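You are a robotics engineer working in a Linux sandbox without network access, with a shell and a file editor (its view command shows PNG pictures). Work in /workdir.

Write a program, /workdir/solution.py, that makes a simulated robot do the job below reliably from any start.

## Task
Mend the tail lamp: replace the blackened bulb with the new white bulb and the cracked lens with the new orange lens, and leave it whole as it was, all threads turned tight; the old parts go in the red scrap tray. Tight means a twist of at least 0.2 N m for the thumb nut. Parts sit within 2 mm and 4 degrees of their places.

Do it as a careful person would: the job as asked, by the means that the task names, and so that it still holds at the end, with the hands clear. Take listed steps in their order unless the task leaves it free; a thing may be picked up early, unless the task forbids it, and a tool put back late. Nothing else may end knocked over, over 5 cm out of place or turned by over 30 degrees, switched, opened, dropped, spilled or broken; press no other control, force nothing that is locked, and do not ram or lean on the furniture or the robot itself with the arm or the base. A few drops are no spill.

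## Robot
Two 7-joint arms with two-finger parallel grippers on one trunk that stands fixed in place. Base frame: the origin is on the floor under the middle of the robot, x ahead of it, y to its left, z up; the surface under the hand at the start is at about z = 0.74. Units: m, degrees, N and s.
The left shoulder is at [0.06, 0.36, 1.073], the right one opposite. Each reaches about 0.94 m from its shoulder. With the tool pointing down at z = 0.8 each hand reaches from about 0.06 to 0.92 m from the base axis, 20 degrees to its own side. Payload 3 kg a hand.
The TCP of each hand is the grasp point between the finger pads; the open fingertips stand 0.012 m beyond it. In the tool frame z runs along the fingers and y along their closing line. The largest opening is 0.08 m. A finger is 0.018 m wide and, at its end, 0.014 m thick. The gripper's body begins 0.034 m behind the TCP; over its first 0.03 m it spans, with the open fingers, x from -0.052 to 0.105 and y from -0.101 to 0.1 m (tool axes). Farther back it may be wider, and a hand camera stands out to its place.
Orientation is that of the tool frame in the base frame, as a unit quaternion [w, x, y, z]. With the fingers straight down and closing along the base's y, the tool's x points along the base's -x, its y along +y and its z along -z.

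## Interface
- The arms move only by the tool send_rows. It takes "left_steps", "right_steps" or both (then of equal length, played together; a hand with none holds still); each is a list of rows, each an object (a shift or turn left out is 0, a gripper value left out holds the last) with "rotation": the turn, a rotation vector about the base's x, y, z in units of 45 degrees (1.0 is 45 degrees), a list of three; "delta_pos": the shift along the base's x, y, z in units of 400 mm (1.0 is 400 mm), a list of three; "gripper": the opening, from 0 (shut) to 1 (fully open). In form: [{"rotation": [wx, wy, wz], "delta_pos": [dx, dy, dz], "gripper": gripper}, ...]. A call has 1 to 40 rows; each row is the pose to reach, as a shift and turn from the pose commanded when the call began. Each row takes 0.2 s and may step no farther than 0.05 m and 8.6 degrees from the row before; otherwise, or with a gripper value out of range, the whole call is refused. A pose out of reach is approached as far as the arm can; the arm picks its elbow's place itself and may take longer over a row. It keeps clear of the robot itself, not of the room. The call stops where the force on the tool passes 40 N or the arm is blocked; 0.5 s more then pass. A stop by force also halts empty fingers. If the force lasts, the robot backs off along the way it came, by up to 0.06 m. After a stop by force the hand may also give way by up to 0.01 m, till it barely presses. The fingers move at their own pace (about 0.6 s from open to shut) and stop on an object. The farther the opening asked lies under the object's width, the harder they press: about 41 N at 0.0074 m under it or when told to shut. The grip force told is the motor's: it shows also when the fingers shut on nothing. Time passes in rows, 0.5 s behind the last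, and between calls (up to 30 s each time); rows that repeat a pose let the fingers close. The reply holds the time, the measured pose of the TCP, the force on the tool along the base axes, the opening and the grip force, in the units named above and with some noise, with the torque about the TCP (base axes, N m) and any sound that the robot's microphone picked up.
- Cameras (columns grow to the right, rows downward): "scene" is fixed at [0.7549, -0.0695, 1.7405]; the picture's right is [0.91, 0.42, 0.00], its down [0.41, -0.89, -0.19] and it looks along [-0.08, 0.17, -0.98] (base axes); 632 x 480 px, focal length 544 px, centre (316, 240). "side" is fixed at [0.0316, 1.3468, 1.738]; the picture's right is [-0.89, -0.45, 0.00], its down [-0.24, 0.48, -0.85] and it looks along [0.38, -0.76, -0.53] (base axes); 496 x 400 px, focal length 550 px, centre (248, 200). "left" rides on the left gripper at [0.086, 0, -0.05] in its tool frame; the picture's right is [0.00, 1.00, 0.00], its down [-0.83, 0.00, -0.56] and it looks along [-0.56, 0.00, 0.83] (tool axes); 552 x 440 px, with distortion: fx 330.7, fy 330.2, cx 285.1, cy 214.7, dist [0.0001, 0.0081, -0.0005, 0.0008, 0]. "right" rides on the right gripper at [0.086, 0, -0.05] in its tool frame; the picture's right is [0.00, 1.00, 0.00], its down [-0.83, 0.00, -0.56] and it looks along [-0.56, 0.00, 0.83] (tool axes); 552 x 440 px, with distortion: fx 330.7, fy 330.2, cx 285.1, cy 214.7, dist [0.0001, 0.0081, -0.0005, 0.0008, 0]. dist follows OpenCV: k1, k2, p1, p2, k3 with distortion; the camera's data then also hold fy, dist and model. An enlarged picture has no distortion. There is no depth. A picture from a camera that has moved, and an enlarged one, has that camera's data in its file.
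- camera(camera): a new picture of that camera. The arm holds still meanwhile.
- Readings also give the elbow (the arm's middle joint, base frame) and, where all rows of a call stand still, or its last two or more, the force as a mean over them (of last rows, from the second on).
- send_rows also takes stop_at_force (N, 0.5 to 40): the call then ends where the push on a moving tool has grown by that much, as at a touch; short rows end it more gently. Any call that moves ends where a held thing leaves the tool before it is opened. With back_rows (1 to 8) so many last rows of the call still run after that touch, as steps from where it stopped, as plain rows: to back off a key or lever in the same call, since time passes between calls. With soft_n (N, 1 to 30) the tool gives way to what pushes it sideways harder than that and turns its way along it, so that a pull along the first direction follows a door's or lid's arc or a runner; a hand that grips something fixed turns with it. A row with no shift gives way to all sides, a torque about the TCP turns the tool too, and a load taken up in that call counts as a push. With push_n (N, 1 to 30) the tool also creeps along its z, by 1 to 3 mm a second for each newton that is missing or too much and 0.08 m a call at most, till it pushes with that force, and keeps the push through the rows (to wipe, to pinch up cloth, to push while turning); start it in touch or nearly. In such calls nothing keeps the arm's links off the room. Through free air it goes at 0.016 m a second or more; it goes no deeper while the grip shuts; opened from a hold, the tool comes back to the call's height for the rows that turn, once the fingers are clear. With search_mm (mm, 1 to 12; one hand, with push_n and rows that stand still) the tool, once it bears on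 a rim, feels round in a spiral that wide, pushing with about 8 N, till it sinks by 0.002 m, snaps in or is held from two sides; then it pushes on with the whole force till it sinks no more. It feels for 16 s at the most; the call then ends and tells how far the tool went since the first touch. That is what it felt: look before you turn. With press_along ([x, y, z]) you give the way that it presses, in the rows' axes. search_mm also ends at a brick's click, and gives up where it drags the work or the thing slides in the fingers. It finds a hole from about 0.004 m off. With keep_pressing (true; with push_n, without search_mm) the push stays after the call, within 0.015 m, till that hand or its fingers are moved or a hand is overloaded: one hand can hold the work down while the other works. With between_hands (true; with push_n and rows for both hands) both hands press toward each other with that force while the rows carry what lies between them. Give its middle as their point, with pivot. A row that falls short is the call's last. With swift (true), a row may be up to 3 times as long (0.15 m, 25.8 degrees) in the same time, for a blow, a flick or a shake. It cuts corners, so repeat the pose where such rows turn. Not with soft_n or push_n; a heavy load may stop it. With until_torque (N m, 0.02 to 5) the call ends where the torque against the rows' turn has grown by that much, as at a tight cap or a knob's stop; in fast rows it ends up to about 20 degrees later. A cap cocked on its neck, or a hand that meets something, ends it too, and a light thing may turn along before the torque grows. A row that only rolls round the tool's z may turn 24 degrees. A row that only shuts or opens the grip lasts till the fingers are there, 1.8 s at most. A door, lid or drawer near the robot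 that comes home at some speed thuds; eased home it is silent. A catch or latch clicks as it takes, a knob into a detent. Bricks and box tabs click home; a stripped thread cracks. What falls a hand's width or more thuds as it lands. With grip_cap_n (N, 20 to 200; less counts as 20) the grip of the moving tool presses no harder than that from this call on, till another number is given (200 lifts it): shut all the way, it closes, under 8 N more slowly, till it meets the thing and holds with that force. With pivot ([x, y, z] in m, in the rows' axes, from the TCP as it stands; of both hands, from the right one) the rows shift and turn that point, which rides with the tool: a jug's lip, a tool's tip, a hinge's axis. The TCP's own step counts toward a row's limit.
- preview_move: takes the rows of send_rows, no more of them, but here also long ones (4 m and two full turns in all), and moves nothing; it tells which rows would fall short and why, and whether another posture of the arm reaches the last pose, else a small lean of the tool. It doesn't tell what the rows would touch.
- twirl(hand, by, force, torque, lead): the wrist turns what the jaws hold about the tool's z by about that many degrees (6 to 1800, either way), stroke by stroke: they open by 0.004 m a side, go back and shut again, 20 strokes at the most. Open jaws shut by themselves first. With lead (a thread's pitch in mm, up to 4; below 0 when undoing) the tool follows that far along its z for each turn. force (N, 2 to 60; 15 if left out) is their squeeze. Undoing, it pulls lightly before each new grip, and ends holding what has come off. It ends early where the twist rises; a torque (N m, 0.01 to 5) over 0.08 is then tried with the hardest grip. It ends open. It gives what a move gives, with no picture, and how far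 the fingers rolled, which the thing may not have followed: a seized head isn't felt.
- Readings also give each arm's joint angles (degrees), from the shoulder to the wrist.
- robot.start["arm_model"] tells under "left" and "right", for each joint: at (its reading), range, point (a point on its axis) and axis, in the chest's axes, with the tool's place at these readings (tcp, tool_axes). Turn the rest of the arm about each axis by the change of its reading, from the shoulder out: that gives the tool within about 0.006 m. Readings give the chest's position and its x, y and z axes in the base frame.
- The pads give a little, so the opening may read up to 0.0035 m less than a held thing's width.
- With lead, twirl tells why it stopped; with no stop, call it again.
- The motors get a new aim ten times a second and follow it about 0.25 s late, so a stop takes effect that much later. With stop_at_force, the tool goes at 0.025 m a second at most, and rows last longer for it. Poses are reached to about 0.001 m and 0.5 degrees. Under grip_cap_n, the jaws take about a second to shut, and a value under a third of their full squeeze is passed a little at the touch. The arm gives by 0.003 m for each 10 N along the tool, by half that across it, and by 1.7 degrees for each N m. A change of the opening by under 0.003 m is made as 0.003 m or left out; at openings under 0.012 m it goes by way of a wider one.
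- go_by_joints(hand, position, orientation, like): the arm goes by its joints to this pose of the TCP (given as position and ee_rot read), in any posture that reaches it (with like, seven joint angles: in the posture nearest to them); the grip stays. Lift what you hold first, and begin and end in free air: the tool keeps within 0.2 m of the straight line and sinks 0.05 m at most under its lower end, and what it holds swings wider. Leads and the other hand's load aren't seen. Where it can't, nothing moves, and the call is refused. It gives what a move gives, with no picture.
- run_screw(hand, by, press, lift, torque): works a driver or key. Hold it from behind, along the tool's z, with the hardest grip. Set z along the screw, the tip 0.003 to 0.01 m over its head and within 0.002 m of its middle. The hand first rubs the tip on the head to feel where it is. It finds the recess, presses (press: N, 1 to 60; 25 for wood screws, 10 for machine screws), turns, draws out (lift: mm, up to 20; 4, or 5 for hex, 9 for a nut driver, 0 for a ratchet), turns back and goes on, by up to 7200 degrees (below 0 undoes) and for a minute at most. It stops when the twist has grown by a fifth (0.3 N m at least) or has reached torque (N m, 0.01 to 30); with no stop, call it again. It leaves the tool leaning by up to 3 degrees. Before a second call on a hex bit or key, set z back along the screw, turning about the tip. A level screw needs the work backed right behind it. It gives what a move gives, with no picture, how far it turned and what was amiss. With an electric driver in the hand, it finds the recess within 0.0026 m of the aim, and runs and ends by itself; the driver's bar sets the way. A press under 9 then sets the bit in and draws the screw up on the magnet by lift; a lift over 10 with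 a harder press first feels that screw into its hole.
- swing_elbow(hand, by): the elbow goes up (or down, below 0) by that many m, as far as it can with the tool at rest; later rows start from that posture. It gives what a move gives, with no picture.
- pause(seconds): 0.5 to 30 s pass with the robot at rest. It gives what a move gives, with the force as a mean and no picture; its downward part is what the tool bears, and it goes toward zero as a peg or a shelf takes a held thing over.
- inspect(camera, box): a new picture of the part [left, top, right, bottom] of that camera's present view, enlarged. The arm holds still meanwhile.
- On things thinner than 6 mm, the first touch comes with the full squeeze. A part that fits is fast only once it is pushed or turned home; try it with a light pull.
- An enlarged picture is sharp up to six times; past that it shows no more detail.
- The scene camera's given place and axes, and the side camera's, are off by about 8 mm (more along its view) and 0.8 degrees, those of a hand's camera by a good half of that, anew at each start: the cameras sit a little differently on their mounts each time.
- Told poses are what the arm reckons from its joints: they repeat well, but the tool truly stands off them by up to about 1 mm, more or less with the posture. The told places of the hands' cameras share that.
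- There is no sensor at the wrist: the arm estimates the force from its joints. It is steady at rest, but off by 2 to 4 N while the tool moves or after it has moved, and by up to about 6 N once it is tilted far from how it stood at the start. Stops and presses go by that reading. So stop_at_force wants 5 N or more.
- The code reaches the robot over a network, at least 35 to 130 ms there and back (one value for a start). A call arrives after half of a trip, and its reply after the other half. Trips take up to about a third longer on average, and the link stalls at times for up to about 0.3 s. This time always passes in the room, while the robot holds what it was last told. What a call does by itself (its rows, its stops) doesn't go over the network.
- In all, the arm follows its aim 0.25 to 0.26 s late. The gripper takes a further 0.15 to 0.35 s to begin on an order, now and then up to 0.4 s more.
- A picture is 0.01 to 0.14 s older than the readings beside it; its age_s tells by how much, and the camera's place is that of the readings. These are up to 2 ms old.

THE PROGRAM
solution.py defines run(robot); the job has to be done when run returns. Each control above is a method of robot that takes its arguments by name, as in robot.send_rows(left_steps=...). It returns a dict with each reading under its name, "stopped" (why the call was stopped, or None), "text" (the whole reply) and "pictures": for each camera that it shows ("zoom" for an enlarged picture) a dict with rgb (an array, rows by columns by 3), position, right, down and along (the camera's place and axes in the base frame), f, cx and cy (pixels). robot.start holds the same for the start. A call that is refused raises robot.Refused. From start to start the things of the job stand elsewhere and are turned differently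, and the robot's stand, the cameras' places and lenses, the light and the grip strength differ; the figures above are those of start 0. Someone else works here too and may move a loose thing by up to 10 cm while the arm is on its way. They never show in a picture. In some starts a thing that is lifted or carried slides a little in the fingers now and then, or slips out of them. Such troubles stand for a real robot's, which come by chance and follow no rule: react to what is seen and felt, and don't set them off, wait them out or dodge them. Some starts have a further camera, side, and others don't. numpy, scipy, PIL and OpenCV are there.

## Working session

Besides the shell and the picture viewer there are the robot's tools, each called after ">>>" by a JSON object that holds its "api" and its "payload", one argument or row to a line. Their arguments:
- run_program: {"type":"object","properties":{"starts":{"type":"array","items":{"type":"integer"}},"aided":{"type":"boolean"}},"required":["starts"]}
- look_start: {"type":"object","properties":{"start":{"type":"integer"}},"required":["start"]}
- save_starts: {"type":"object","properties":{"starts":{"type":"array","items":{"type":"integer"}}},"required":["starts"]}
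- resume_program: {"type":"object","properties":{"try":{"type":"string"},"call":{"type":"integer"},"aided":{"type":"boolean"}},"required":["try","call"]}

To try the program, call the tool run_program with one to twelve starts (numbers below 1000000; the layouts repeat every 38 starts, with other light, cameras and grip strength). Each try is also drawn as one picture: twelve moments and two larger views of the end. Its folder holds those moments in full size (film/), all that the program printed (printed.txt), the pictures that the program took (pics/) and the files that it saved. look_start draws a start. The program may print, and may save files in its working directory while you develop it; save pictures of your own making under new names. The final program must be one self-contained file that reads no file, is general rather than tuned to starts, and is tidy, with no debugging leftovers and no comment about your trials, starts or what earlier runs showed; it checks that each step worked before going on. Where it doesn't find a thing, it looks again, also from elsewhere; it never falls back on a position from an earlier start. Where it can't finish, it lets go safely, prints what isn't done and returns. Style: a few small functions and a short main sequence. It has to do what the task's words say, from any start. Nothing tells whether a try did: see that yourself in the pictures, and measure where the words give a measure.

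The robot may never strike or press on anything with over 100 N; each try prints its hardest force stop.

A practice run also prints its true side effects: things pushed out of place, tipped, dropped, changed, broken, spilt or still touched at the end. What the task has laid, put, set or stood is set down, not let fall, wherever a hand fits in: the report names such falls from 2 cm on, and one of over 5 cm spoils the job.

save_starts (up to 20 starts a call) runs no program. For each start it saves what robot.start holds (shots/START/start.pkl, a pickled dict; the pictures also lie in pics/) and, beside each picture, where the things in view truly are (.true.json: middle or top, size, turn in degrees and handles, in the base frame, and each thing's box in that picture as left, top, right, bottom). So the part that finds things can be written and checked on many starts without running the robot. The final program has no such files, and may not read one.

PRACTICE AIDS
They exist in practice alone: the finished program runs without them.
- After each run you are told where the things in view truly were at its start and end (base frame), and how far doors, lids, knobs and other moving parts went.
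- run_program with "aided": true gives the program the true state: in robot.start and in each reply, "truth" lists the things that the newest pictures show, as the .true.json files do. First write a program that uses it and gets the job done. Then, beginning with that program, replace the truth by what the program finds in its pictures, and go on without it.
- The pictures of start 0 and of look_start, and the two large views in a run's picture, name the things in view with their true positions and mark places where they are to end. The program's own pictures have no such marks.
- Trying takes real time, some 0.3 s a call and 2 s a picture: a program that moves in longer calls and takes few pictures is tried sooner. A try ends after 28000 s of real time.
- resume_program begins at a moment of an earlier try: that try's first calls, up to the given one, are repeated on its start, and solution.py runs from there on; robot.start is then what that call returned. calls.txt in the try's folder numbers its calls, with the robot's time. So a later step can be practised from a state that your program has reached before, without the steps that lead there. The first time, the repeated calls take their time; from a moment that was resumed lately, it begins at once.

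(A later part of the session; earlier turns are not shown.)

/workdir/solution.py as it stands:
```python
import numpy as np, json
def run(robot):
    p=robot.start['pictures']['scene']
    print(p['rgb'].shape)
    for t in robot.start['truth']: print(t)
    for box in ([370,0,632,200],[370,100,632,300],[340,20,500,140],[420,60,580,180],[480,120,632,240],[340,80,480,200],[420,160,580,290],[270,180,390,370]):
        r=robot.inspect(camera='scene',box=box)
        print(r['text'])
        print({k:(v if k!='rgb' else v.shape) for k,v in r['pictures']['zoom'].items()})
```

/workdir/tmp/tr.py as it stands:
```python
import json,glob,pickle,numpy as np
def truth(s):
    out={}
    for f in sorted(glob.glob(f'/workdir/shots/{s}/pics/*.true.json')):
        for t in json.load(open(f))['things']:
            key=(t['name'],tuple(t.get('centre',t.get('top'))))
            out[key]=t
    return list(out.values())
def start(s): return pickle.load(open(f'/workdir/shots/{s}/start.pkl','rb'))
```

>>> {"api": "run_program", "payload": {
  "starts": [5],
  "aided": true
}}

```text
start 5: the program ran to its end; ended at 0 s after 8 calls; force stops 0; side effects: none; picture: runs/003_start5/film.png
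truly, at the start (base frame, m): tail lamp body middle [0.73, 0.115, 0.766], turned -144.0 degrees; orange lens middle [0.628, 0.443, 0.76], turned 79.0 degrees; red lens middle [0.73, 0.115, 0.782], turned -144.0 degrees; white lens middle [0.68, 0.078, 0.782], turned -144.0 degrees; chrome bezel middle [0.73, 0.115, 0.773], turned -144.0 degrees; white bulb middle [0.618, 0.286, 0.751], turned -52.0 degrees; thumb nut middle [0.815, 0.178, 0.786], turned -144.0 degrees; thumb nut middle [0.644, 0.052, 0.786], turned -144.0 degrees; cracked lens middle [0.78, 0.151, 0.782], turned -144.0 degrees; red scrap tray inside top [0.72, -0.155, 0.744], turned -90.0 degrees; drilled block middle [0.74, 0.435, 0.749], turned -90.0 degrees; red scrap tray middle [0.72, -0.155, 0.755], turned -90.0 degrees
truly, at the end (base frame, m): tail lamp body middle [0.73, 0.115, 0.766], turned -144.0 degrees; orange lens middle [0.628, 0.443, 0.76], turned 79.0 degrees; red lens middle [0.73, 0.115, 0.782], turned -144.0 degrees; white lens middle [0.68, 0.078, 0.782], turned -144.0 degrees; chrome bezel middle [0.73, 0.115, 0.773], turned -144.0 degrees; white bulb middle [0.618, 0.286, 0.751], turned -52.0 degrees; thumb nut middle [0.815, 0.178, 0.786], turned -144.0 degrees; thumb nut middle [0.644, 0.052, 0.786], turned -144.0 degrees; cracked lens middle [0.78, 0.151, 0.782], turned -144.0 degrees; red scrap tray inside top [0.72, -0.155, 0.744], turned -90.0 degrees; drilled block middle [0.74, 0.435, 0.749], turned -90.0 degrees; red scrap tray middle [0.72, -0.155, 0.755], turned -90.0 degrees
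 -90.0, 'tilt': 0, 'foot_top_z': [0.74, 0.77]}
2.40 times; it has an f, cx and cy of its own
{'position': array([ 0.4753, -0.1237,  1.7092]), 'right': array([ 0.7228, -0.691 ,  0.    ]), 'down': array([-0.6366, -0.6659, -0.389 ]), 'along': array([ 0.2688,  0.2812, -0.9212]), 'f': 1568.3, 'cx': -126.4, 'cy': 576.0, 'age_s': 0.039, 'rgb': (480, 632, 3)}
2.40 times; it has an f, cx and cy of its own
{'position': array([ 0.4753, -0.1237,  1.7092]), 'right': array([ 0.7228, -0.691 ,  0.    ]), 'down': array([-0.6366, -0.6659, -0.389 ]), 'along': array([ 0.2688,  0.2812, -0.9212]), 'f': 1568.3, 'cx': -126.4, 'cy': 336.0, 'age_s': 0.042, 'rgb': (480, 632, 3)}
3.95 times; it has an f, cx and cy of its own
{'position': array([ 0.4753, -0.1237,  1.7092]), 'right': array([ 0.7228, -0.691 ,  0.    ]), 'down': array([-0.6366, -0.6659, -0.389 ]), 'along': array([ 0.2688,  0.2812, -0.9212]), 'f': 2581.2, 'cx': -94.8, 'cy': 872.0, 'age_s': 0.026, 'rgb': (480, 632, 3)}
3.95 times; it has an f, cx and cy of its own
{'position': array([ 0.4753, -0.1237,  1.7092]), 'right': array([ 0.7228, -0.691 ,  0.    ]), 'down': array([-0.6366, -0.6659, -0.389 ]), 'along': array([ 0.2688,  0.2812, -0.9212]), 'f': 2581.2, 'cx': -410.8, 'cy': 714.0, 'age_s': 0.019, 'rgb': (480, 632, 3)}
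4.00 times; it has an f, cx and cy of its own
{'position': array([ 0.4753, -0.1237,  1.7092]), 'right': array([ 0.7228, -0.691 ,  0.    ]), 'down': array([-0.6366, -0.6659, -0.389 ]), 'along': array([ 0.2688,  0.2812, -0.9212]), 'f': 2613.9, 'cx': -632.0, 'cy': 480.0, 'age_s': 0.045, 'rgb': (480, 632, 3)}
4.00 times; it has an f, cx and cy of its own
{'position': array([ 0.4753, -0.1237,  1.7092]), 'right': array([ 0.7228, -0.691 ,  0.    ]), 'down': array([-0.6366, -0.6659, -0.389 ]), 'along': array([ 0.2688,  0.2812, -0.9212]), 'f': 2613.9, 'cx': -60.0, 'cy': 640.0, 'age_s': 0.039, 'rgb': (480, 632, 3)}
3.69 times; it has an f, cx and cy of its own
{'position': array([ 0.4753, -0.1237,  1.7092]), 'right': array([ 0.7228, -0.691 ,  0.    ]), 'down': array([-0.6366, -0.6659, -0.389 ]), 'along': array([ 0.2688,  0.2812, -0.9212]), 'f': 2412.8, 'cx': -363.4, 'cy': 295.4, 'age_s': 0.022, 'rgb': (480, 632, 3)}
2.53 times; it has an f, cx and cy of its own
{'position': array([ 0.4753, -0.1237,  1.7092]), 'right': array([ 0.7228, -0.691 ,  0.    ]), 'down': array([-0.6366, -0.6659, -0.389 ]), 'along': array([ 0.2688,  0.2812, -0.9212]), 'f': 1650.9, 'cx': 280.6, 'cy': 151.6, 'age_s': 0.025, 'rgb': (480, 632, 3)}
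```

```bash
cd /workdir && ls -R runs/003_start5 | head -60; cat runs/003_start5/calls.txt; cat > tmp/mont.py <<'E'
import sys,cv2,numpy as np,glob
def mont(files,out,cols=3,w=None):
    ims=[cv2.imread(f) for f in files]
    h0,w0=ims[0].shape[:2]
    w=w or w0; h=int(h0*w/w0)
    o=[]
    for f,im in zip(files,ims):
        im=cv2.resize(im,(w,h),interpolation=cv2.INTER_AREA)
        cv2.putText(im,f.split('/')[-1][:-4],(3,14),0,0.5,(0,255,255),1)
        o.append(im)
    while len(o)%cols: o.append(o[0]*0)
    cv2.imwrite(out,np.vstack([np.hstack(o[i:i+cols]) for i in range(0,len(o),cols)]))
if __name__=='__main__':
    mont(sys.argv[3:],'/workdir/tmp/m.png',int(sys.argv[1]),int(sys.argv[2]))
E
python3 tmp/mont.py 3 632 runs/003_start5/pics/*zoom*.png
```

```text
runs/003_start5:
calls.txt
film
film.png
pics
printed.txt
solution.py

runs/003_start5/film:
00_0s.png
01_0s.png
02_0s.png
03_0s.png
04_0s.png
05_0s.png
06_0s.png
07_0s.png
08_0s.png
09_0s.png
10_0s.png
11_0s.png

runs/003_start5/pics:
000_left.json
000_left.png
000_right.json
000_right.png
000_scene.json
000_scene.png
000_side.json
000_side.png
001_zoom.json
001_zoom.png
002_zoom.json
002_zoom.png
003_zoom.json
003_zoom.png
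004_zoom.json
004_zoom.png
005_zoom.json
005_zoom.png
006_zoom.json
006_zoom.png
007_zoom.json
007_zoom.png
008_zoom.json
008_zoom.png
1 0.1 s inspect
2 0.1 s inspect
3 0.2 s inspect
4 0.2 s inspect
5 0.3 s inspect
6 0.3 s inspect
7 0.4 s inspect
8 0.5 s inspect
```

View /workdir/tmp/m.png

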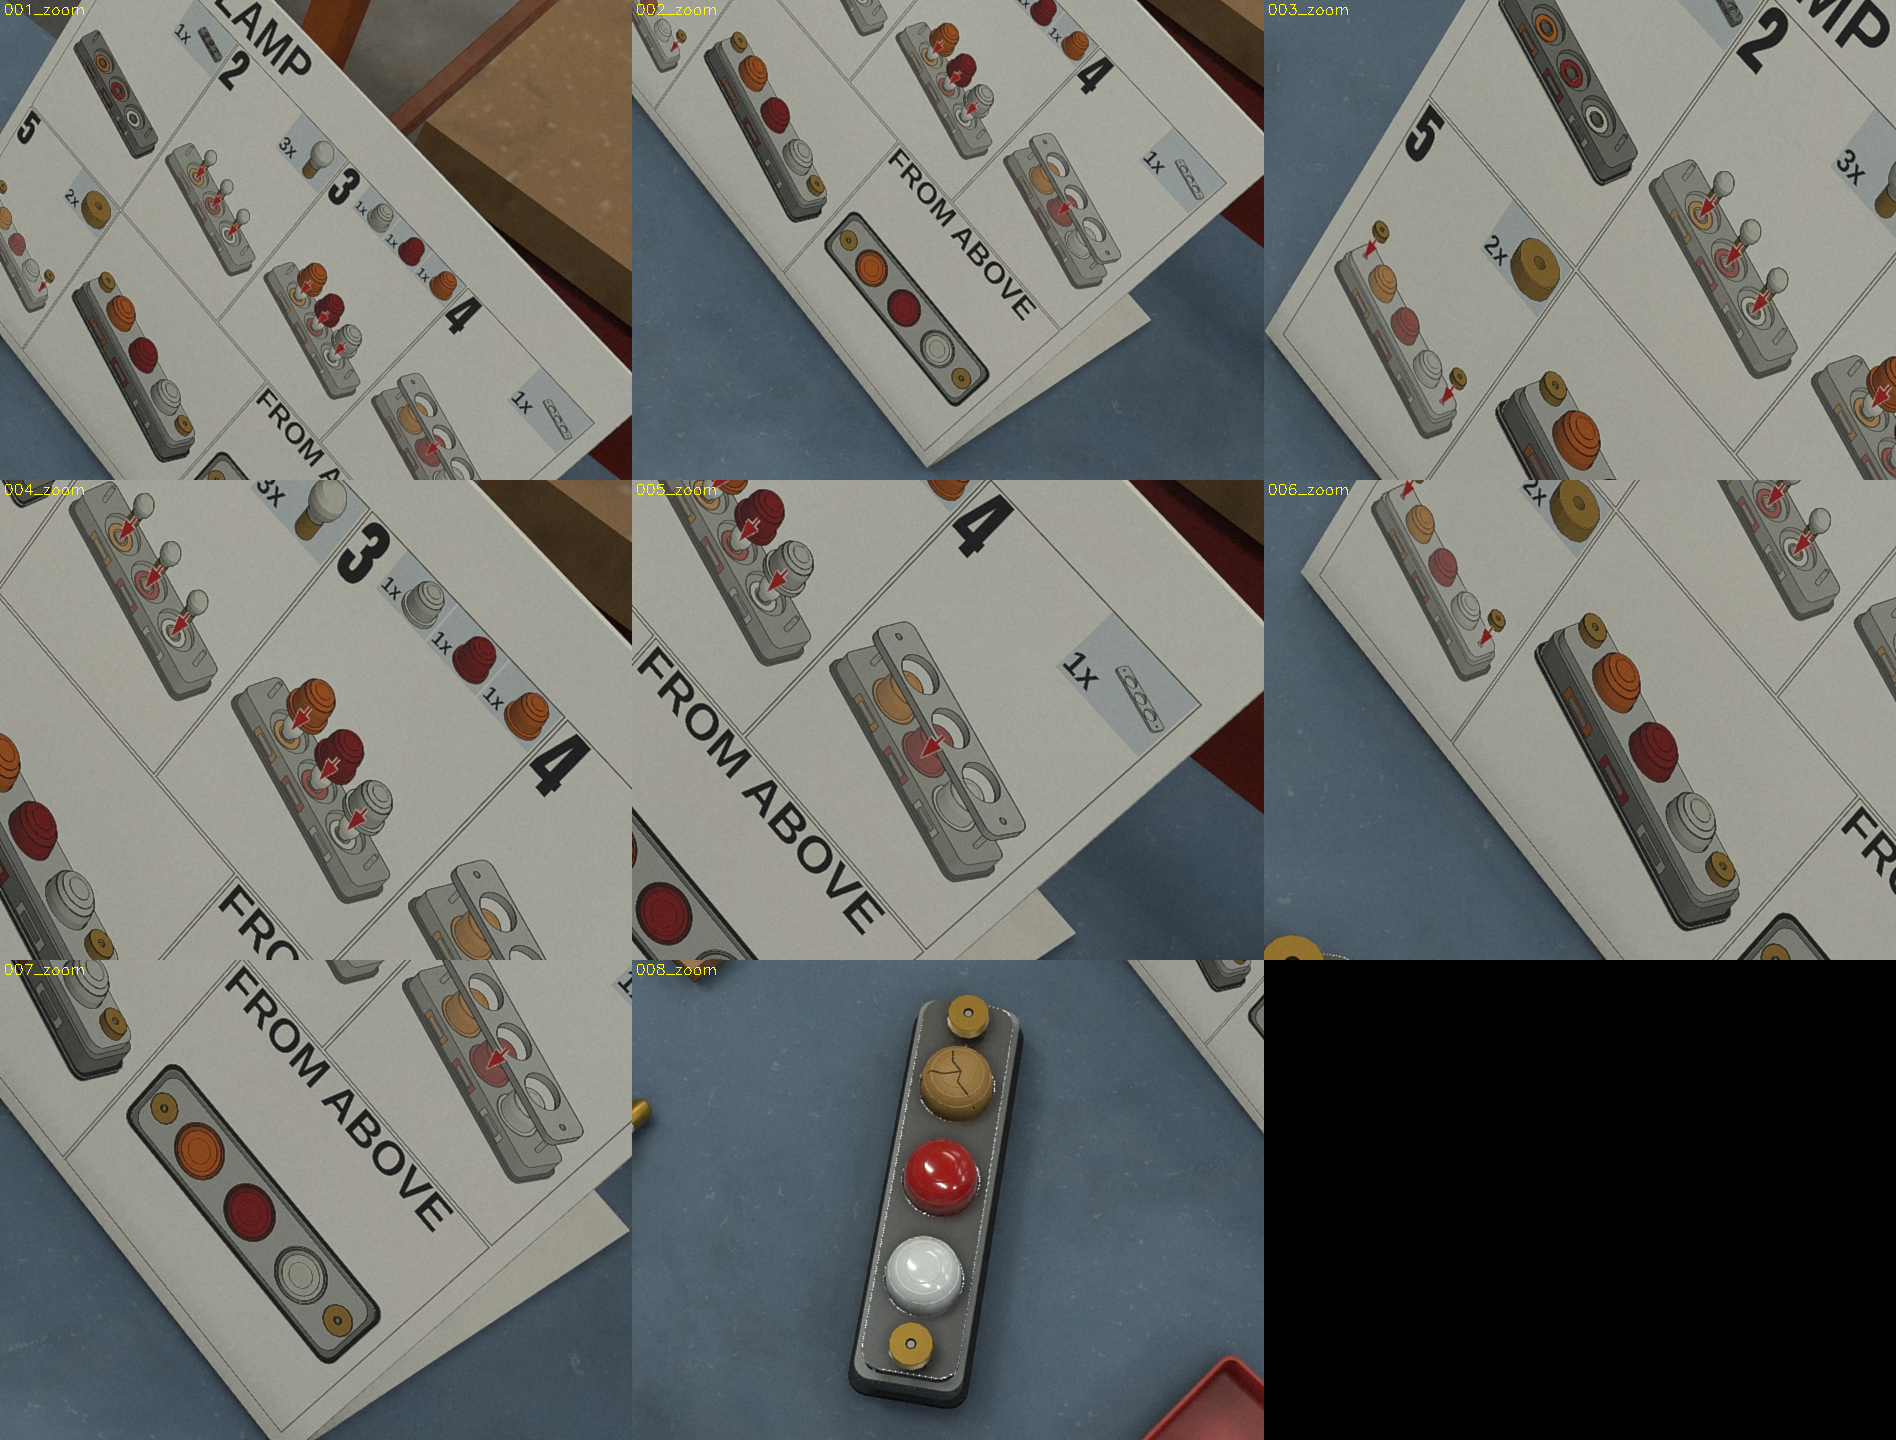

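```bash
cd /workdir/tmp; python3 -c "
from tr import *
for s in range(38):
    T=truth(s); d=start(s)
    c=np.array(d['chest position']); 
    sh={h:c+np.array(d['arm_model'][h]['point'][0]) for h in ('left','right')}
    b=[t for t in T if t['name']=='tail lamp body'][0]
    u=np.array([np.cos(np.radians(b['yaw'])),np.sin(np.radians(b['yaw']))])
    o=[]
    for k in (-0.106,-0.0625,0,0.0625,0.106):
        p=np.array(b['centre'][:2])+k*u
        o.append('%.3f/%.3f'%tuple(np.linalg.norm(p-sh[h][:2]) for h in sh))
    for n in ['orange lens','white bulb','red scrap tray','drilled block']:
        for t in T:
            if t['name']==n: o.append(n[:3]+' %.2f/%.2f'%tuple(np.linalg.norm(t['centre'][:2]-sh[h][:2]) for h in sh))
    print(s,c,np.round(d['chest axes'][0],2),' '.join(o), list(d['pictures']))
for s in range(38):
    for t in truth(s):
        if 'leaf' in t['name']: print(s,t)
"
```

```text
0 [2.000e-04 2.000e-04 1.073e+00] [1. 0. 0.] 0.638/0.861 0.658/0.841 0.690/0.815 0.727/0.792 0.754/0.779 ora 0.52/0.93 whi 0.51/0.73 red 0.84/0.69 dri 0.68/1.05 ['scene', 'right', 'left', 'side']
1 [-2.0000e-04  1.0000e-04  1.0731e+00] [1. 0. 0.] 0.628/0.843 0.627/0.806 0.631/0.754 0.642/0.703 0.652/0.670 ora 0.47/0.83 whi 0.57/0.92 red 0.80/0.64 dri 0.63/1.01 ['scene', 'right', 'left', 'side']
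2 [-1.0000e-04 -0.0000e+00  1.0729e+00] [ 1. -0.  0.] 0.817/0.960 0.801/0.920 0.782/0.862 0.767/0.804 0.760/0.765 ora 0.56/0.80 whi 0.82/1.05 red 0.89/0.77 dri 0.73/1.01 ['scene', 'right', 'left', 'side']
3 [-1.0000e-04 -0.0000e+00  1.0729e+00] [1. 0. 0.] 0.683/0.870 0.652/0.827 0.608/0.766 0.568/0.706 0.543/0.664 ora 0.68/0.97 whi 0.49/0.96 red 0.73/0.62 dri 0.59/1.02 ['scene', 'right', 'left', 'side']
4 [-1.000e-04  0.000e+00  1.073e+00] [1. 0. 0.] 0.484/0.716 0.507/0.688 0.543/0.651 0.585/0.617 0.616/0.597 ora 0.67/0.78 whi 0.65/0.92 red 0.80/0.64 dri 0.63/1.01 ['scene', 'right', 'left', 'side']
5 [0.     0.     1.0731] [ 1. -0.  0.] 0.778/0.927 0.750/0.884 0.713/0.821 0.680/0.759 0.660/0.715 ora 0.57/0.98 whi 0.56/0.85 red 0.84/0.69 dri 0.68/1.05 ['scene', 'right', 'left', 'side']
6 [ 1.0000e-04 -0.0000e+00  1.0729e+00] [ 1. -0.  0.] 0.804/0.914 0.788/0.873 0.769/0.815 0.755/0.756 0.748/0.716 ora 0.63/0.93 whi 0.59/0.83 red 0.91/0.73 dri 0.73/1.04 ['scene', 'right', 'left', 'side']
7 [0.0000e+00 2.0000e-04 1.0731e+00] [1. 0. 0.] 0.591/0.821 0.559/0.779 0.515/0.721 0.475/0.663 0.450/0.623 ora 0.40/0.81 whi 0.44/0.92 red 0.76/0.60 dri 0.58/0.98 ['scene', 'right', 'left', 'side']
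8 [-0.     -0.      1.0729] [ 1. -0.  0.] 0.572/0.654 0.615/0.678 0.676/0.717 0.737/0.759 0.779/0.789 ora 0.57/0.82 whi 0.48/0.86 red 0.87/0.68 dri 0.68/1.01 ['scene', 'right', 'left', 'side']
9 [-0.     -0.      1.0729] [ 1. -0.  0.] 0.577/0.832 0.592/0.804 0.618/0.768 0.649/0.734 0.673/0.714 ora 0.45/0.75 whi 0.70/0.91 red 0.80/0.64 dri 0.63/1.01 ['scene', 'right', 'left', 'side']
10 [ 0.     -0.      1.0729] [1. 0. 0.] 0.699/0.803 0.735/0.804 0.789/0.809 0.844/0.819 0.883/0.828 ora 0.55/0.82 whi 0.62/0.86 red 0.94/0.72 dri 0.73/1.01 ['scene', 'right', 'left', 'side']
11 [-1.000e-04  0.000e+00  1.073e+00] [1. 0. 0.] 0.670/0.868 0.644/0.824 0.611/0.762 0.582/0.699 0.565/0.656 ora 0.56/1.00 whi 0.56/0.87 red 0.84/0.69 dri 0.68/1.05 ['scene', 'right', 'left', 'side']
12 [1.000e-04 1.000e-04 1.073e+00] [1. 0. 0.] 0.747/0.939 0.744/0.904 0.745/0.855 0.750/0.808 0.757/0.777 ora 0.56/0.82 whi 0.55/0.72 red 0.87/0.68 dri 0.68/1.01 ['scene', 'right', 'left', 'side']
13 [ 0.000e+00 -1.000e-04  1.073e+00] [1. 0. 0.] 0.792/0.959 0.793/0.927 0.798/0.883 0.808/0.841 0.818/0.814 ora 0.65/0.93 whi 0.73/0.97 red 0.92/0.79 dri 0.78/1.11 ['scene', 'right', 'left', 'side']
14 [-1.0000e-04 -2.0000e-04  1.0732e+00] [ 1. -0.  0.] 0.741/0.835 0.736/0.797 0.734/0.744 0.737/0.692 0.742/0.656 ora 0.61/0.84 whi 0.53/0.69 red 0.90/0.67 dri 0.68/0.97 ['scene', 'right', 'left', 'side']
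15 [1.0000e-04 0.0000e+00 1.0731e+00] [ 1. -0.  0.] 0.615/0.724 0.658/0.743 0.721/0.774 0.783/0.808 0.827/0.834 ora 0.69/0.88 whi 0.87/1.09 red 0.88/0.74 ['scene', 'right', 'left', 'side']
16 [ 1.0000e-04 -0.0000e+00  1.0731e+00] [ 1. -0.  0.] 0.675/0.820 0.705/0.810 0.750/0.800 0.798/0.795 0.832/0.794 ora 0.55/0.83 whi 0.48/0.91 red 0.87/0.68 ['scene', 'right', 'left', 'side']
17 [ 1.0000e-04 -0.0000e+00  1.0729e+00] [ 1. -0.  0.] 0.561/0.701 0.584/0.675 0.621/0.641 0.662/0.611 0.692/0.593 ora 0.77/1.08 whi 0.54/0.75 red 0.74/0.85 dri 0.68/1.05 ['scene', 'right', 'left', 'side']
18 [-0.0000e+00  1.0000e-04  1.0728e+00] [ 1. -0.  0.] 0.744/0.979 0.708/0.937 0.659/0.876 0.611/0.816 0.580/0.774 ora 0.89/1.14 whi 0.62/1.05 red 0.85/0.75 dri 0.74/1.12 ['scene', 'right', 'left', 'side']
19 [ 1.000e-04 -1.000e-04  1.073e+00] [ 1. -0.  0.] 0.662/0.766 0.695/0.758 0.744/0.751 0.795/0.749 0.831/0.750 ora 0.58/0.63 whi 0.53/0.87 red 0.87/0.62 dri 0.63/0.94 ['scene', 'right', 'left', 'side']
20 [-0.     -0.      1.0731] [ 1. -0.  0.] 0.617/0.714 0.657/0.746 0.716/0.794 0.776/0.845 0.817/0.880 ora 0.73/0.94 whi 0.59/0.85 red 0.88/0.74 dri 0.73/1.08 ['scene', 'right', 'left', 'side']
21 [-1.0000e-04 -0.0000e+00  1.0729e+00] [ 1. -0.  0.] 0.819/0.881 0.801/0.839 0.779/0.779 0.762/0.720 0.752/0.678 ora 0.57/0.79 whi 0.72/0.86 red 0.90/0.67 dri 0.68/0.97 ['scene', 'right', 'left', 'side']
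22 [ 1.000e-04 -1.000e-04  1.073e+00] [ 1. -0.  0.] 0.696/0.911 0.687/0.872 0.679/0.816 0.676/0.762 0.677/0.724 ora 0.64/1.05 whi 0.79/1.01 red 0.88/0.74 dri 0.73/1.08 ['scene', 'right', 'left', 'side']
23 [-0.0000e+00 -1.0000e-04  1.0729e+00] [1. 0. 0.] 0.689/0.895 0.717/0.885 0.759/0.875 0.804/0.870 0.837/0.869 ora 0.64/0.74 whi 0.58/0.82 red 0.85/0.75 dri 0.74/1.12 ['scene', 'right', 'left', 'side']
24 [ 0.000e+00 -1.000e-04  1.073e+00] [ 1. -0.  0.] 0.748/0.794 0.768/0.773 0.799/0.746 0.835/0.724 0.861/0.712 ora 0.61/0.83 whi 0.71/0.86 red 0.97/0.71 dri 0.73/0.97 ['scene', 'right', 'left', 'side']
25 [1.0000e-04 0.0000e+00 1.0731e+00] [1. 0. 0.] 0.624/0.805 0.631/0.772 0.647/0.726 0.668/0.682 0.686/0.654 ora 0.55/0.89 whi 0.64/0.88 red 0.84/0.69 dri 0.68/1.05 ['scene', 'right', 'left', 'side']
26 [ 0.000e+00 -2.000e-04  1.073e+00] [1. 0. 0.] 0.729/0.757 0.736/0.725 0.751/0.680 0.770/0.638 0.787/0.610 ora 0.54/0.85 whi 0.54/0.60 red 0.90/0.61 dri 0.63/0.90 ['scene', 'right', 'left', 'side']
27 [-0.000e+00  1.000e-04  1.073e+00] [ 1. -0.  0.] 0.753/0.870 0.752/0.835 0.755/0.785 0.762/0.738 0.771/0.706 ora 0.83/0.99 whi 0.65/0.90 red 0.95/0.78 ['scene', 'right', 'left', 'side']
28 [ 1.0000e-04 -1.0000e-04  1.0729e+00] [ 1. -0.  0.] 0.559/0.671 0.587/0.648 0.630/0.620 0.676/0.597 0.710/0.584 ora 0.40/0.81 whi 0.49/0.79 red 0.83/0.57 dri 0.58/0.91 ['scene', 'right', 'left', 'side']
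29 [0.0000e+00 1.0000e-04 1.0731e+00] [ 1. -0.  0.] 0.583/0.895 0.577/0.857 0.574/0.802 0.578/0.748 0.584/0.712 ora 0.76/0.96 whi 0.68/0.96 red 0.81/0.71 dri 0.69/1.08 ['scene', 'right', 'left', 'side']
30 [-0.0000e+00  1.0000e-04  1.0732e+00] [ 1. -0.  0.] 0.672/0.865 0.705/0.862 0.755/0.861 0.806/0.864 0.842/0.869 ora 0.57/0.80 whi 0.64/0.93 red 0.88/0.74 dri 0.73/1.08 ['scene', 'right', 'left', 'side']
31 [ 0.0000e+00 -1.0000e-04  1.0729e+00] [ 1. -0.  0.] 0.759/0.930 0.753/0.894 0.750/0.842 0.751/0.792 0.756/0.759 ora 0.55/0.90 whi 0.88/1.02 red 0.88/0.74 dri 0.73/1.08 ['scene', 'right', 'left', 'side']
32 [-0.0000e+00  2.0000e-04  1.0729e+00] [ 1. -0.  0.] 0.559/0.734 0.585/0.712 0.625/0.684 0.669/0.661 0.701/0.648 ora 0.49/0.77 whi 0.73/0.95 red 0.83/0.63 dri 0.63/0.98 ['scene', 'right', 'left', 'side']
33 [-1.0000e-04  0.0000e+00  1.0731e+00] [ 1. -0.  0.] 0.716/0.923 0.714/0.888 0.715/0.838 0.722/0.791 0.729/0.759 ora 0.56/1.02 whi 0.55/0.88 red 0.81/0.71 dri 0.69/1.08 ['scene', 'right', 'left', 'side']
34 [-1.0000e-04  1.0000e-04  1.0732e+00] [1. 0. 0.] 0.440/0.710 0.483/0.721 0.546/0.740 0.608/0.765 0.652/0.785 ora 0.42/0.87 whi 0.48/0.85 red 0.76/0.60 dri 0.54/0.94 ['scene', 'right', 'left', 'side']
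35 [0.0000e+00 1.0000e-04 1.0728e+00] [1. 0. 0.] 0.578/0.722 0.590/0.688 0.611/0.641 0.639/0.597 0.660/0.568 ora 0.68/0.82 whi 0.50/0.78 red 0.87/0.62 dri 0.63/0.94 ['scene', 'right', 'left', 'side']
36 [-2.000e-04 -2.000e-04  1.073e+00] [1. 0. 0.] 0.497/0.910 0.492/0.872 0.491/0.819 0.499/0.767 0.508/0.732 ora 0.68/0.74 whi 0.59/0.81 red 0.75/0.62 ['scene', 'right', 'left', 'side']
37 [-2.0000e-04  1.0000e-04  1.0729e+00] [ 1. -0.  0.] 0.623/0.772 0.648/0.754 0.688/0.731 0.731/0.712 0.763/0.703 ora 0.59/0.89 whi 0.66/1.02 dri 0.78/1.04 ['scene', 'right', 'left', 'side']
3 {'name': 'tail lamp leaflet', 'centre': [0.908, 0.175, 0.873], 'size': [0.42, 0.193, 0.265], 'yaw': -84.0, 'tilt': 0, 'foot_top_z': [0.74, 1.005], 'box': [199, 32, 387, 158]}
8 {'name': 'tail lamp leaflet', 'centre': [0.914, -0.042, 0.873], 'size': [0.42, 0.193, 0.265], 'yaw': -92.0, 'tilt': 0, 'foot_top_z': [0.74, 1.005], 'box': [0, 0, 175, 236]}
11 {'name': 'tail lamp leaflet', 'centre': [0.904, 0.269, 0.873], 'size': [0.42, 0.193, 0.265], 'yaw': -91.0, 'tilt': 0, 'foot_top_z': [0.74, 1.005], 'box': [193, 0, 430, 223]}
25 {'name': 'tail lamp leaflet', 'centre': [0.932, 0.111, 0.873], 'size': [0.42, 0.193, 0.265], 'yaw': -90.0, 'tilt': 0, 'foot_top_z': [0.74, 1.005], 'box': [185, 0, 465, 171]}
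26 {'name': 'tail lamp leaflet', 'centre': [0.965, -0.025, 0.873], 'size': [0.42, 0.193, 0.265], 'yaw': -99.0, 'tilt': 0, 'foot_top_z': [0.74, 1.005], 'box': [96, 19, 293, 166]}
28 {'name': 'tail lamp leaflet', 'centre': [0.943, 0.103, 0.873], 'size': [0.42, 0.193, 0.265], 'yaw': -89.0, 'tilt': 0, 'foot_top_z': [0.74, 1.005], 'box': [292, 44, 456, 227]}
35 {'name': 'tail lamp leaflet', 'centre': [0.92, -0.062, 0.873], 'size': [0.42, 0.193, 0.265], 'yaw': -90.0, 'tilt': 0, 'foot_top_z': [0.74, 1.005], 'box': [93, 93, 199, 232]}
```

```bash
cd /workdir && mkdir -p dev && cat > dev/lib0.py <<'E'
import numpy as np, cv2
from scipy.spatial.transform import Rotation as Rot
np.set_printoptions(precision=4,suppress=True,linewidth=200)
def down(yaw, lean=0.0):
    return Rot.from_euler('z',yaw,degrees=True)*Rot.from_euler('y',180-lean,degrees=True)
def unit(a): return np.array([np.cos(np.radians(a)),np.sin(np.radians(a)),0.])
Z=np.array([0,0,1.])
class Hand:
    def __init__(s,robot,name,state):
        s.robot,s.name,s.st=robot,name,state
    def get(s,k): return s.st['r'][s.name+'_'+k]
    @property
    def pos(s): return np.array(s.get('position'))
    @property
    def rot(s):
        q=s.get('ee_rot'); return Rot.from_quat([*q[1:],q[0]])
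    def take(s,r,tag=''):
        if s.name+'_position' in r: s.st['r']=r
        if r.get('truth'): s.st['truth']=r['truth']
        e=(s.rot*down(0).inv()).as_euler('ZYX',degrees=True)
        extra=[l for l in r['text'].split('\n') if not l.startswith(('left_','right_','chest','time'))]
        print(tag,s.name[0],'t',s.st['r']['time'],s.pos,np.round(e,1),'F',s.get('force'),'T',s.get('ft_torque'),'w',s.get('gripper_width'),s.get('grip_force'),r['stopped'] or '',extra or '',list(r.get('pictures',{})) or '')
        return r
    def rows(s,rows,tag='',**kw):
        out=[]
        for d,w,g in rows:
            o={'delta_pos':[float(v)/0.4 for v in d],'rotation':[float(v)/45 for v in w]}
            if g is not None: o['gripper']=float(np.clip(g/0.08,0,1))
            out.append(o)
        return s.take(s.robot.send_rows(**{s.name+'_steps':out},**kw),tag)
    def shift(s,d=(0,0,0),w=(0,0,0),g=None,step=0.04,turn=8,hold=0,tag='',**kw):
        d=np.array(d,float);w=np.array(w,float)
        n=max(1,int(np.ceil(max(np.linalg.norm(d)/step,np.linalg.norm(w)/turn))))
        n=min(n,40-hold)
        return s.rows([(d*k/n,w*k/n,g) for k in list(range(1,n+1))+[n]*hold],tag,**kw)
    def go(s,p,R=None,**kw):
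        w=(0,0,0) if R is None else (R*s.rot.inv()).as_rotvec(degrees=True)
        return s.shift(np.array(p)-s.pos,w,**kw)
    def grip(s,g,n=4,**kw): return s.rows([((0,0,0),(0,0,0),g)]*n,'grip',**kw)
    def look(s):
        r=s.robot.camera(camera=s.name); 
        if r.get('truth'): s.st['truth']=r['truth']
        return r['pictures'][s.name]
    def zoom(s,box):
        return s.robot.inspect(camera=s.name,box=box)['pictures']['zoom']
def setup(robot):
    st={'r':robot.start,'truth':robot.start.get('truth')}
    return Hand(robot,'left',st),Hand(robot,'right',st),st
def things(st,name): return [t for t in st['truth'] if t['name']==name]
def show(st,*names):
    for t in st['truth']:
        if not names or any(n in t['name'] for n in names): print('   ',{k:v for k,v in t.items() if k!='box'})
E
cat > dev/e1.py <<'E'
def run(robot):
    L,R,st=setup(robot)
    b=things(st,'tail lamp body')[0]; c=np.array(b['centre']); u=unit(b['yaw'])
    bulb=things(st,'white bulb')[0]; lens=things(st,'orange lens')[0]; blk=things(st,'drilled block')[0]
    yaw=b['yaw']+90
    r=L.go(np.array([*bulb['centre'][:2],0.83]),down(0)); print(r['text']); print(r.keys())
    L.look(); L.zoom([185,130,385,290])
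    L.go(np.array([*blk['centre'][:2],0.86]),down(0)); L.look()
    L.go(np.array([*lens['centre'][:2],0.87]),down(0)); L.look(); L.zoom([185,130,385,290])
    L.go(c+Z*0.15,down(yaw)); L.look()
    nut=c-0.106*u; nut[2]=0.7855
    L.go(nut+Z*0.075,down(yaw)); L.look(); L.zoom([185,130,385,290])
    L.go(nut+Z*0.075,down(yaw+90),g=0.04)
    L.go(nut+Z*0.075,down(yaw+90))
    L.go(nut+Z*0.008,step=0.01,hold=2); L.look()
    r=L.take(robot.twirl(hand='left',by=-60,force=30,lead=-1.0)); print(r['text'])
    L.look(); show(st)
E
cat dev/lib0.py dev/e1.py > solution.py
```

```text
(no output)
```

>>> {"api": "run_program", "payload": {
  "starts": [35],
  "aided": true
}}

```text
start 35: the program ran to its end; ended at 43 s after 19 calls; force stops 0; side effects: none; picture: runs/004_start35/film.png
truly, at the start (base frame, m): tail lamp body middle [0.572, 0.026, 0.766], turned -100.0 degrees; orange lens middle [0.706, 0.149, 0.76], turned 154.0 degrees; red lens middle [0.572, 0.026, 0.782], turned -100.0 degrees; white lens middle [0.562, -0.035, 0.782], turned -100.0 degrees; chrome bezel middle [0.572, 0.026, 0.773], turned -100.0 degrees; white bulb middle [0.546, 0.256, 0.751], turned 110.0 degrees; thumb nut middle [0.591, 0.131, 0.786], turned -100.0 degrees; thumb nut middle [0.554, -0.078, 0.786], turned -100.0 degrees; cracked lens middle [0.583, 0.087, 0.782], turned -100.0 degrees; red scrap tray inside top [0.67, -0.255, 0.744], turned -90.0 degrees; red scrap tray middle [0.67, -0.255, 0.755], turned -90.0 degrees; drilled block middle [0.69, 0.335, 0.749], turned -90.0 degrees; tail lamp leaflet middle [0.92, -0.062, 0.873], turned -90.0 degrees
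truly, at the end (base frame, m): tail lamp body middle [0.572, 0.026, 0.766], turned -100.0 degrees; orange lens middle [0.706, 0.149, 0.76], turned 154.0 degrees; red lens middle [0.572, 0.026, 0.782], turned -100.0 degrees; white lens middle [0.561, -0.035, 0.782], turned -100.0 degrees; chrome bezel middle [0.572, 0.026, 0.773], turned -100.0 degrees; white bulb middle [0.546, 0.256, 0.751], turned 110.0 degrees; thumb nut middle [0.591, 0.131, 0.786], turned -40.0 degrees; thumb nut middle [0.554, -0.078, 0.786], turned -100.0 degrees; cracked lens middle [0.583, 0.087, 0.782], turned -100.0 degrees; red scrap tray inside top [0.67, -0.255, 0.744], turned -90.0 degrees; drilled block middle [0.69, 0.335, 0.749], turned -90.0 degrees; red scrap tray middle [0.67, -0.255, 0.755], turned -90.0 degrees; tail lamp leaflet middle [0.92, -0.062, 0.873], turned -90.0 degrees
que: [-0.12, -0.13, -0.17]
left_gripper_width: 0.0389
left_grip_force: 0.1
left_joint angles: [35.9, 32.1, -11.8, 120.1, 13.4, 28.5, 92.8]
left_elbow: [0.2611, 0.235, 1.2979]
right_position: [0.62, -0.2843, 1.0197]
right_ee_rot: [0.0, 0.0, 1.0, 0.0]
right_force: [0.7, -0.1, -0.1]
right_mean force: [0.65, -0.03, -0.16]
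right_ft_torque: [0.01, 0.08, 0.04]
right_gripper_width: 0.08
right_grip_force: 0.1
right_joint angles: [5.4, 6.0, 2.3, 118.9, -0.3, 55.1, 7.9]
right_elbow: [0.1739, -0.3461, 1.379]
chest position: [0.0, 0.0001, 1.0728]
chest axes: [[1.0, 0.0, 0.0], [0.0, 1.0, 0.0], [0.0, 0.0, 1.0]]
fingers rolled: -60.0
strokes: 3
    {'name': 'tail lamp body', 'centre': [0.572, 0.026, 0.766], 'size': [0.256, 0.072, 0.052], 'yaw': -100.0, 'tilt': 0, 'foot_top_z': [0.74, 0.792]}
    {'name': 'orange lens', 'centre': [0.706, 0.149, 0.76], 'size': [0.052, 0.052, 0.04], 'yaw': 154.0, 'tilt': 0, 'foot_top_z': [0.74, 0.78]}
    {'name': 'red lens', 'centre': [0.572, 0.026, 0.782], 'size': [0.052, 0.052, 0.04], 'yaw': -100.0, 'tilt': 0, 'foot_top_z': [0.762, 0.802]}
    {'name': 'white lens', 'centre': [0.561, -0.035, 0.782], 'size': [0.052, 0.052, 0.04], 'yaw': -100.0, 'tilt': 0, 'foot_top_z': [0.762, 0.802]}
    {'name': 'chrome bezel', 'centre': [0.572, 0.026, 0.773], 'size': [0.24, 0.057, 0.01], 'yaw': -100.0, 'tilt': 0, 'foot_top_z': [0.768, 0.778]}
    {'name': 'white bulb', 'centre': [0.546, 0.256, 0.751], 'size': [0.026, 0.026, 0.044], 'yaw': 110.0, 'tilt': 80, 'foot_top_z': [0.732, 0.77]}
    {'name': 'thumb nut', 'centre': [0.591, 0.131, 0.786], 'size': [0.026, 0.026, 0.015], 'yaw': -40.0, 'tilt': 0, 'foot_top_z': [0.778, 0.793]}
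    {'name': 'thumb nut', 'centre': [0.554, -0.078, 0.786], 'size': [0.026, 0.026, 0.015], 'yaw': -100.0, 'tilt': 0, 'foot_top_z': [0.778, 0.793]}
    {'name': 'cracked lens', 'centre': [0.583, 0.087, 0.782], 'size': [0.052, 0.052, 0.04], 'yaw': -100.0, 'tilt': 0, 'foot_top_z': [0.762, 0.802]}
    {'name': 'red scrap tray inside', 'top': [0.67, -0.255, 0.744], 'size': [0.148, 0.108], 'yaw': -90.0}
    {'name': 'drilled block', 'centre': [0.69, 0.335, 0.749], 'size': [0.2, 0.04, 0.018], 'yaw': -90.0, 'tilt': 0, 'foot_top_z': [0.74, 0.758]}
    {'name': 'red scrap tray', 'centre': [0.67, -0.255, 0.755], 'size': [0.16, 0.12, 0.03], 'yaw': -90.0, 'tilt': 0, 'foot_top_z': [0.74, 0.77]}
    {'name': 'tail lamp leaflet', 'centre': [0.92, -0.062, 0.873], 'size': [0.42, 0.193, 0.265], 'yaw': -90.0, 'tilt': 0, 'foot_top_z': [0.74, 1.005]}
```

```bash
cd /workdir && grep -v '^    {' runs/004_start35/printed.txt | cut -c1-260; cat runs/004_start35/calls.txt; ls runs/004_start35/pics/*.png; python3 tmp/mont.py 3 632 $(ls runs/004_start35/pics/*.png | grep -v 000_)
```

```text
 l t 1.9 [0.5462 0.2557 0.8303] [0.1 0.1 0. ] F [-2.1, 0.4, 2.2] T [-0.07, -0.37, -0.22] w 0.08 0.0  ["left joints allow a turn about the tool's z of: [260.0, -150.0]"] 
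time: 1.9
left_position: [0.5462, 0.2557, 0.8303]
left_ee_rot: [-0.001, -0.001, 1.0, 0.0]
left_force: [-2.1, 0.4, 2.2]
left_ft_torque: [-0.07, -0.37, -0.22]
left_gripper_width: 0.08
left_grip_force: 0.0
left_joint angles: [5.4, 17.3, 6.1, 137.8, -4.3, 25.2, 15.2]
left_elbow: [0.231, 0.335, 1.3501]
right_position: [0.6201, -0.2843, 1.0197]
right_ee_rot: [0.0, 0.0, 1.0, 0.0]
right_force: [-0.4, -0.6, 0.6]
right_ft_torque: [0.04, -0.12, -0.04]
right_gripper_width: 0.08
right_grip_force: 0.2
right_joint angles: [5.4, 6.0, 2.3, 118.9, -0.3, 55.0, 7.9]
right_elbow: [0.1739, -0.3461, 1.379]
left joints allow a turn about the tool's z of: [260.0, -150.0]
chest position: [0.0002, 0.0001, 1.0728]
chest axes: [[1.0, -0.0001, -0.0001], [0.0001, 1.0, 0.0], [0.0001, 0.0, 1.0]]
dict_keys(['stopped', 'text', 'time', 'left_position', 'left_ee_rot', 'left_force', 'left_ft_torque', 'left_gripper_width', 'left_grip_force', 'left_joint angles', 'left_elbow', 'right_position', 'right_ee_rot', 'right_force', 'right_ft_torque', 'right_gripper
 l t 3.6 [0.6907 0.3355 0.8596] [ 0.1  0.2 -0.1] F [-0.8, -0.2, 3.2] T [-0.11, -0.05, -0.15] w 0.08 0.1  ["left joints allow a turn about the tool's z of: [240.0, -150.0]"] 
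 l t 5.4 [0.7052 0.1486 0.87  ] [-0.3 -0.1  0.1] F [-0.2, -0.4, 1.0] T [0.07, 0.04, -0.21] w 0.08 0.1  ["left joints allow a turn about the tool's z of: [250.0, -130.0]"] 
 l t 7.2 [0.5717 0.0262 0.9159] [-9.9 -0.2  0. ] F [-1.0, 0.8, 0.5] T [-0.06, 0.01, -0.17] w 0.08 0.1  ["left joints allow a turn about the tool's z of: [270.0, -100.0]"] 
 l t 8.5 [0.5904 0.1297 0.8611] [-10.   -0.1  -0.1] F [-0.9, -0.1, 1.5] T [-0.17, -0.15, -0.21] w 0.08 0.0  ["left joints allow a turn about the tool's z of: [260.0, -140.0]"] 
 l t 11.6 [0.5907 0.1312 0.8602] [80.   0.1 -0.1] F [-0.6, -1.0, 0.2] T [0.01, -0.14, -0.13] w 0.0399 0.1  ["left joints allow a turn about the tool's z of: [350.0, -50.0]"] 
 l t 12.4 [0.5898 0.1306 0.8602] [79.8 -0.  -0.2] F [-0.1, -0.8, -0.2] T [-0.01, -0.12, -0.13] w 0.0399 0.0  ["left joints allow a turn about the tool's z of: [350.0, -50.0]"] 
 l t 14.7 [0.5906 0.13   0.7936] [79.8 -0.  -0.2] F [-2.0, 1.8, 0.5] T [-0.26, -0.16, -0.05] w 0.0399 0.1  ["left joints allow a turn about the tool's z of: [350.0, -50.0]"] 
 l t 42.6 [0.591  0.1304 0.7941] [78.7  0.2 -0.4] F [-1.3, 0.0, 0.0] T [-0.12, -0.13, -0.17] w 0.0389 0.1  ['fingers rolled: -60.0', 'strokes: 3'] 
time: 42.6
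left_position: [0.591, 0.1304, 0.7941]
left_ee_rot: [0.001, -0.634, 0.773, -0.004]
left_force: [-1.3, 0.0, 0.0]
left_mean force: [-1.35, -0.05, 0.07]
left_ft_torque: [-0.12, -0.13, -0.17]
left_gripper_width: 0.0389
left_grip_force: 0.1
left_joint angles: [35.9, 32.1, -11.8, 120.1, 13.4, 28.5, 92.8]
left_elbow: [0.2611, 0.235, 1.2979]
right_position: [0.62, -0.2843, 1.0197]
right_ee_rot: [0.0, 0.0, 1.0, 0.0]
right_force: [0.7, -0.1, -0.1]
right_mean force: [0.65, -0.03, -0.16]
right_ft_torque: [0.01, 0.08, 0.04]
right_gripper_width: 0.08
right_grip_force: 0.1
right_joint angles: [5.4, 6.0, 2.3, 118.9, -0.3, 55.1, 7.9]
right_elbow: [0.1739, -0.3461, 1.379]
chest position: [0.0, 0.0001, 1.0728]
chest axes: [[1.0, 0.0, 0.0], [0.0, 1.0, 0.0], [0.0, 0.0, 1.0]]
fingers rolled: -60.0
strokes: 3
1 1.9 s send_rows
2 2.0 s camera
3 2.1 s inspect
4 3.6 s send_rows
5 3.7 s camera
6 5.4 s send_rows
7 5.5 s camera
8 5.5 s inspect
9 7.2 s send_rows
10 7.3 s camera
11 8.5 s send_rows
12 8.5 s camera
13 8.6 s inspect
14 11.6 s send_rows
15 12.4 s send_rows
16 14.7 s send_rows
17 14.8 s camera
18 42.6 s twirl
19 42.6 s camera
runs/004_start35/pics/000_left.png
runs/004_start35/pics/000_right.png
runs/004_start35/pics/000_scene.png
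runs/004_start35/pics/000_side.png
runs/004_start35/pics/002_left.png
runs/004_start35/pics/003_zoom.png
runs/004_start35/pics/005_left.png
runs/004_start35/pics/008_left.png
runs/004_start35/pics/009_zoom.png
runs/004_start35/pics/011_left.png
runs/004_start35/pics/013_left.png
runs/004_start35/pics/014_zoom.png
runs/004_start35/pics/019_left.png
runs/004_start35/pics/022_left.png
```

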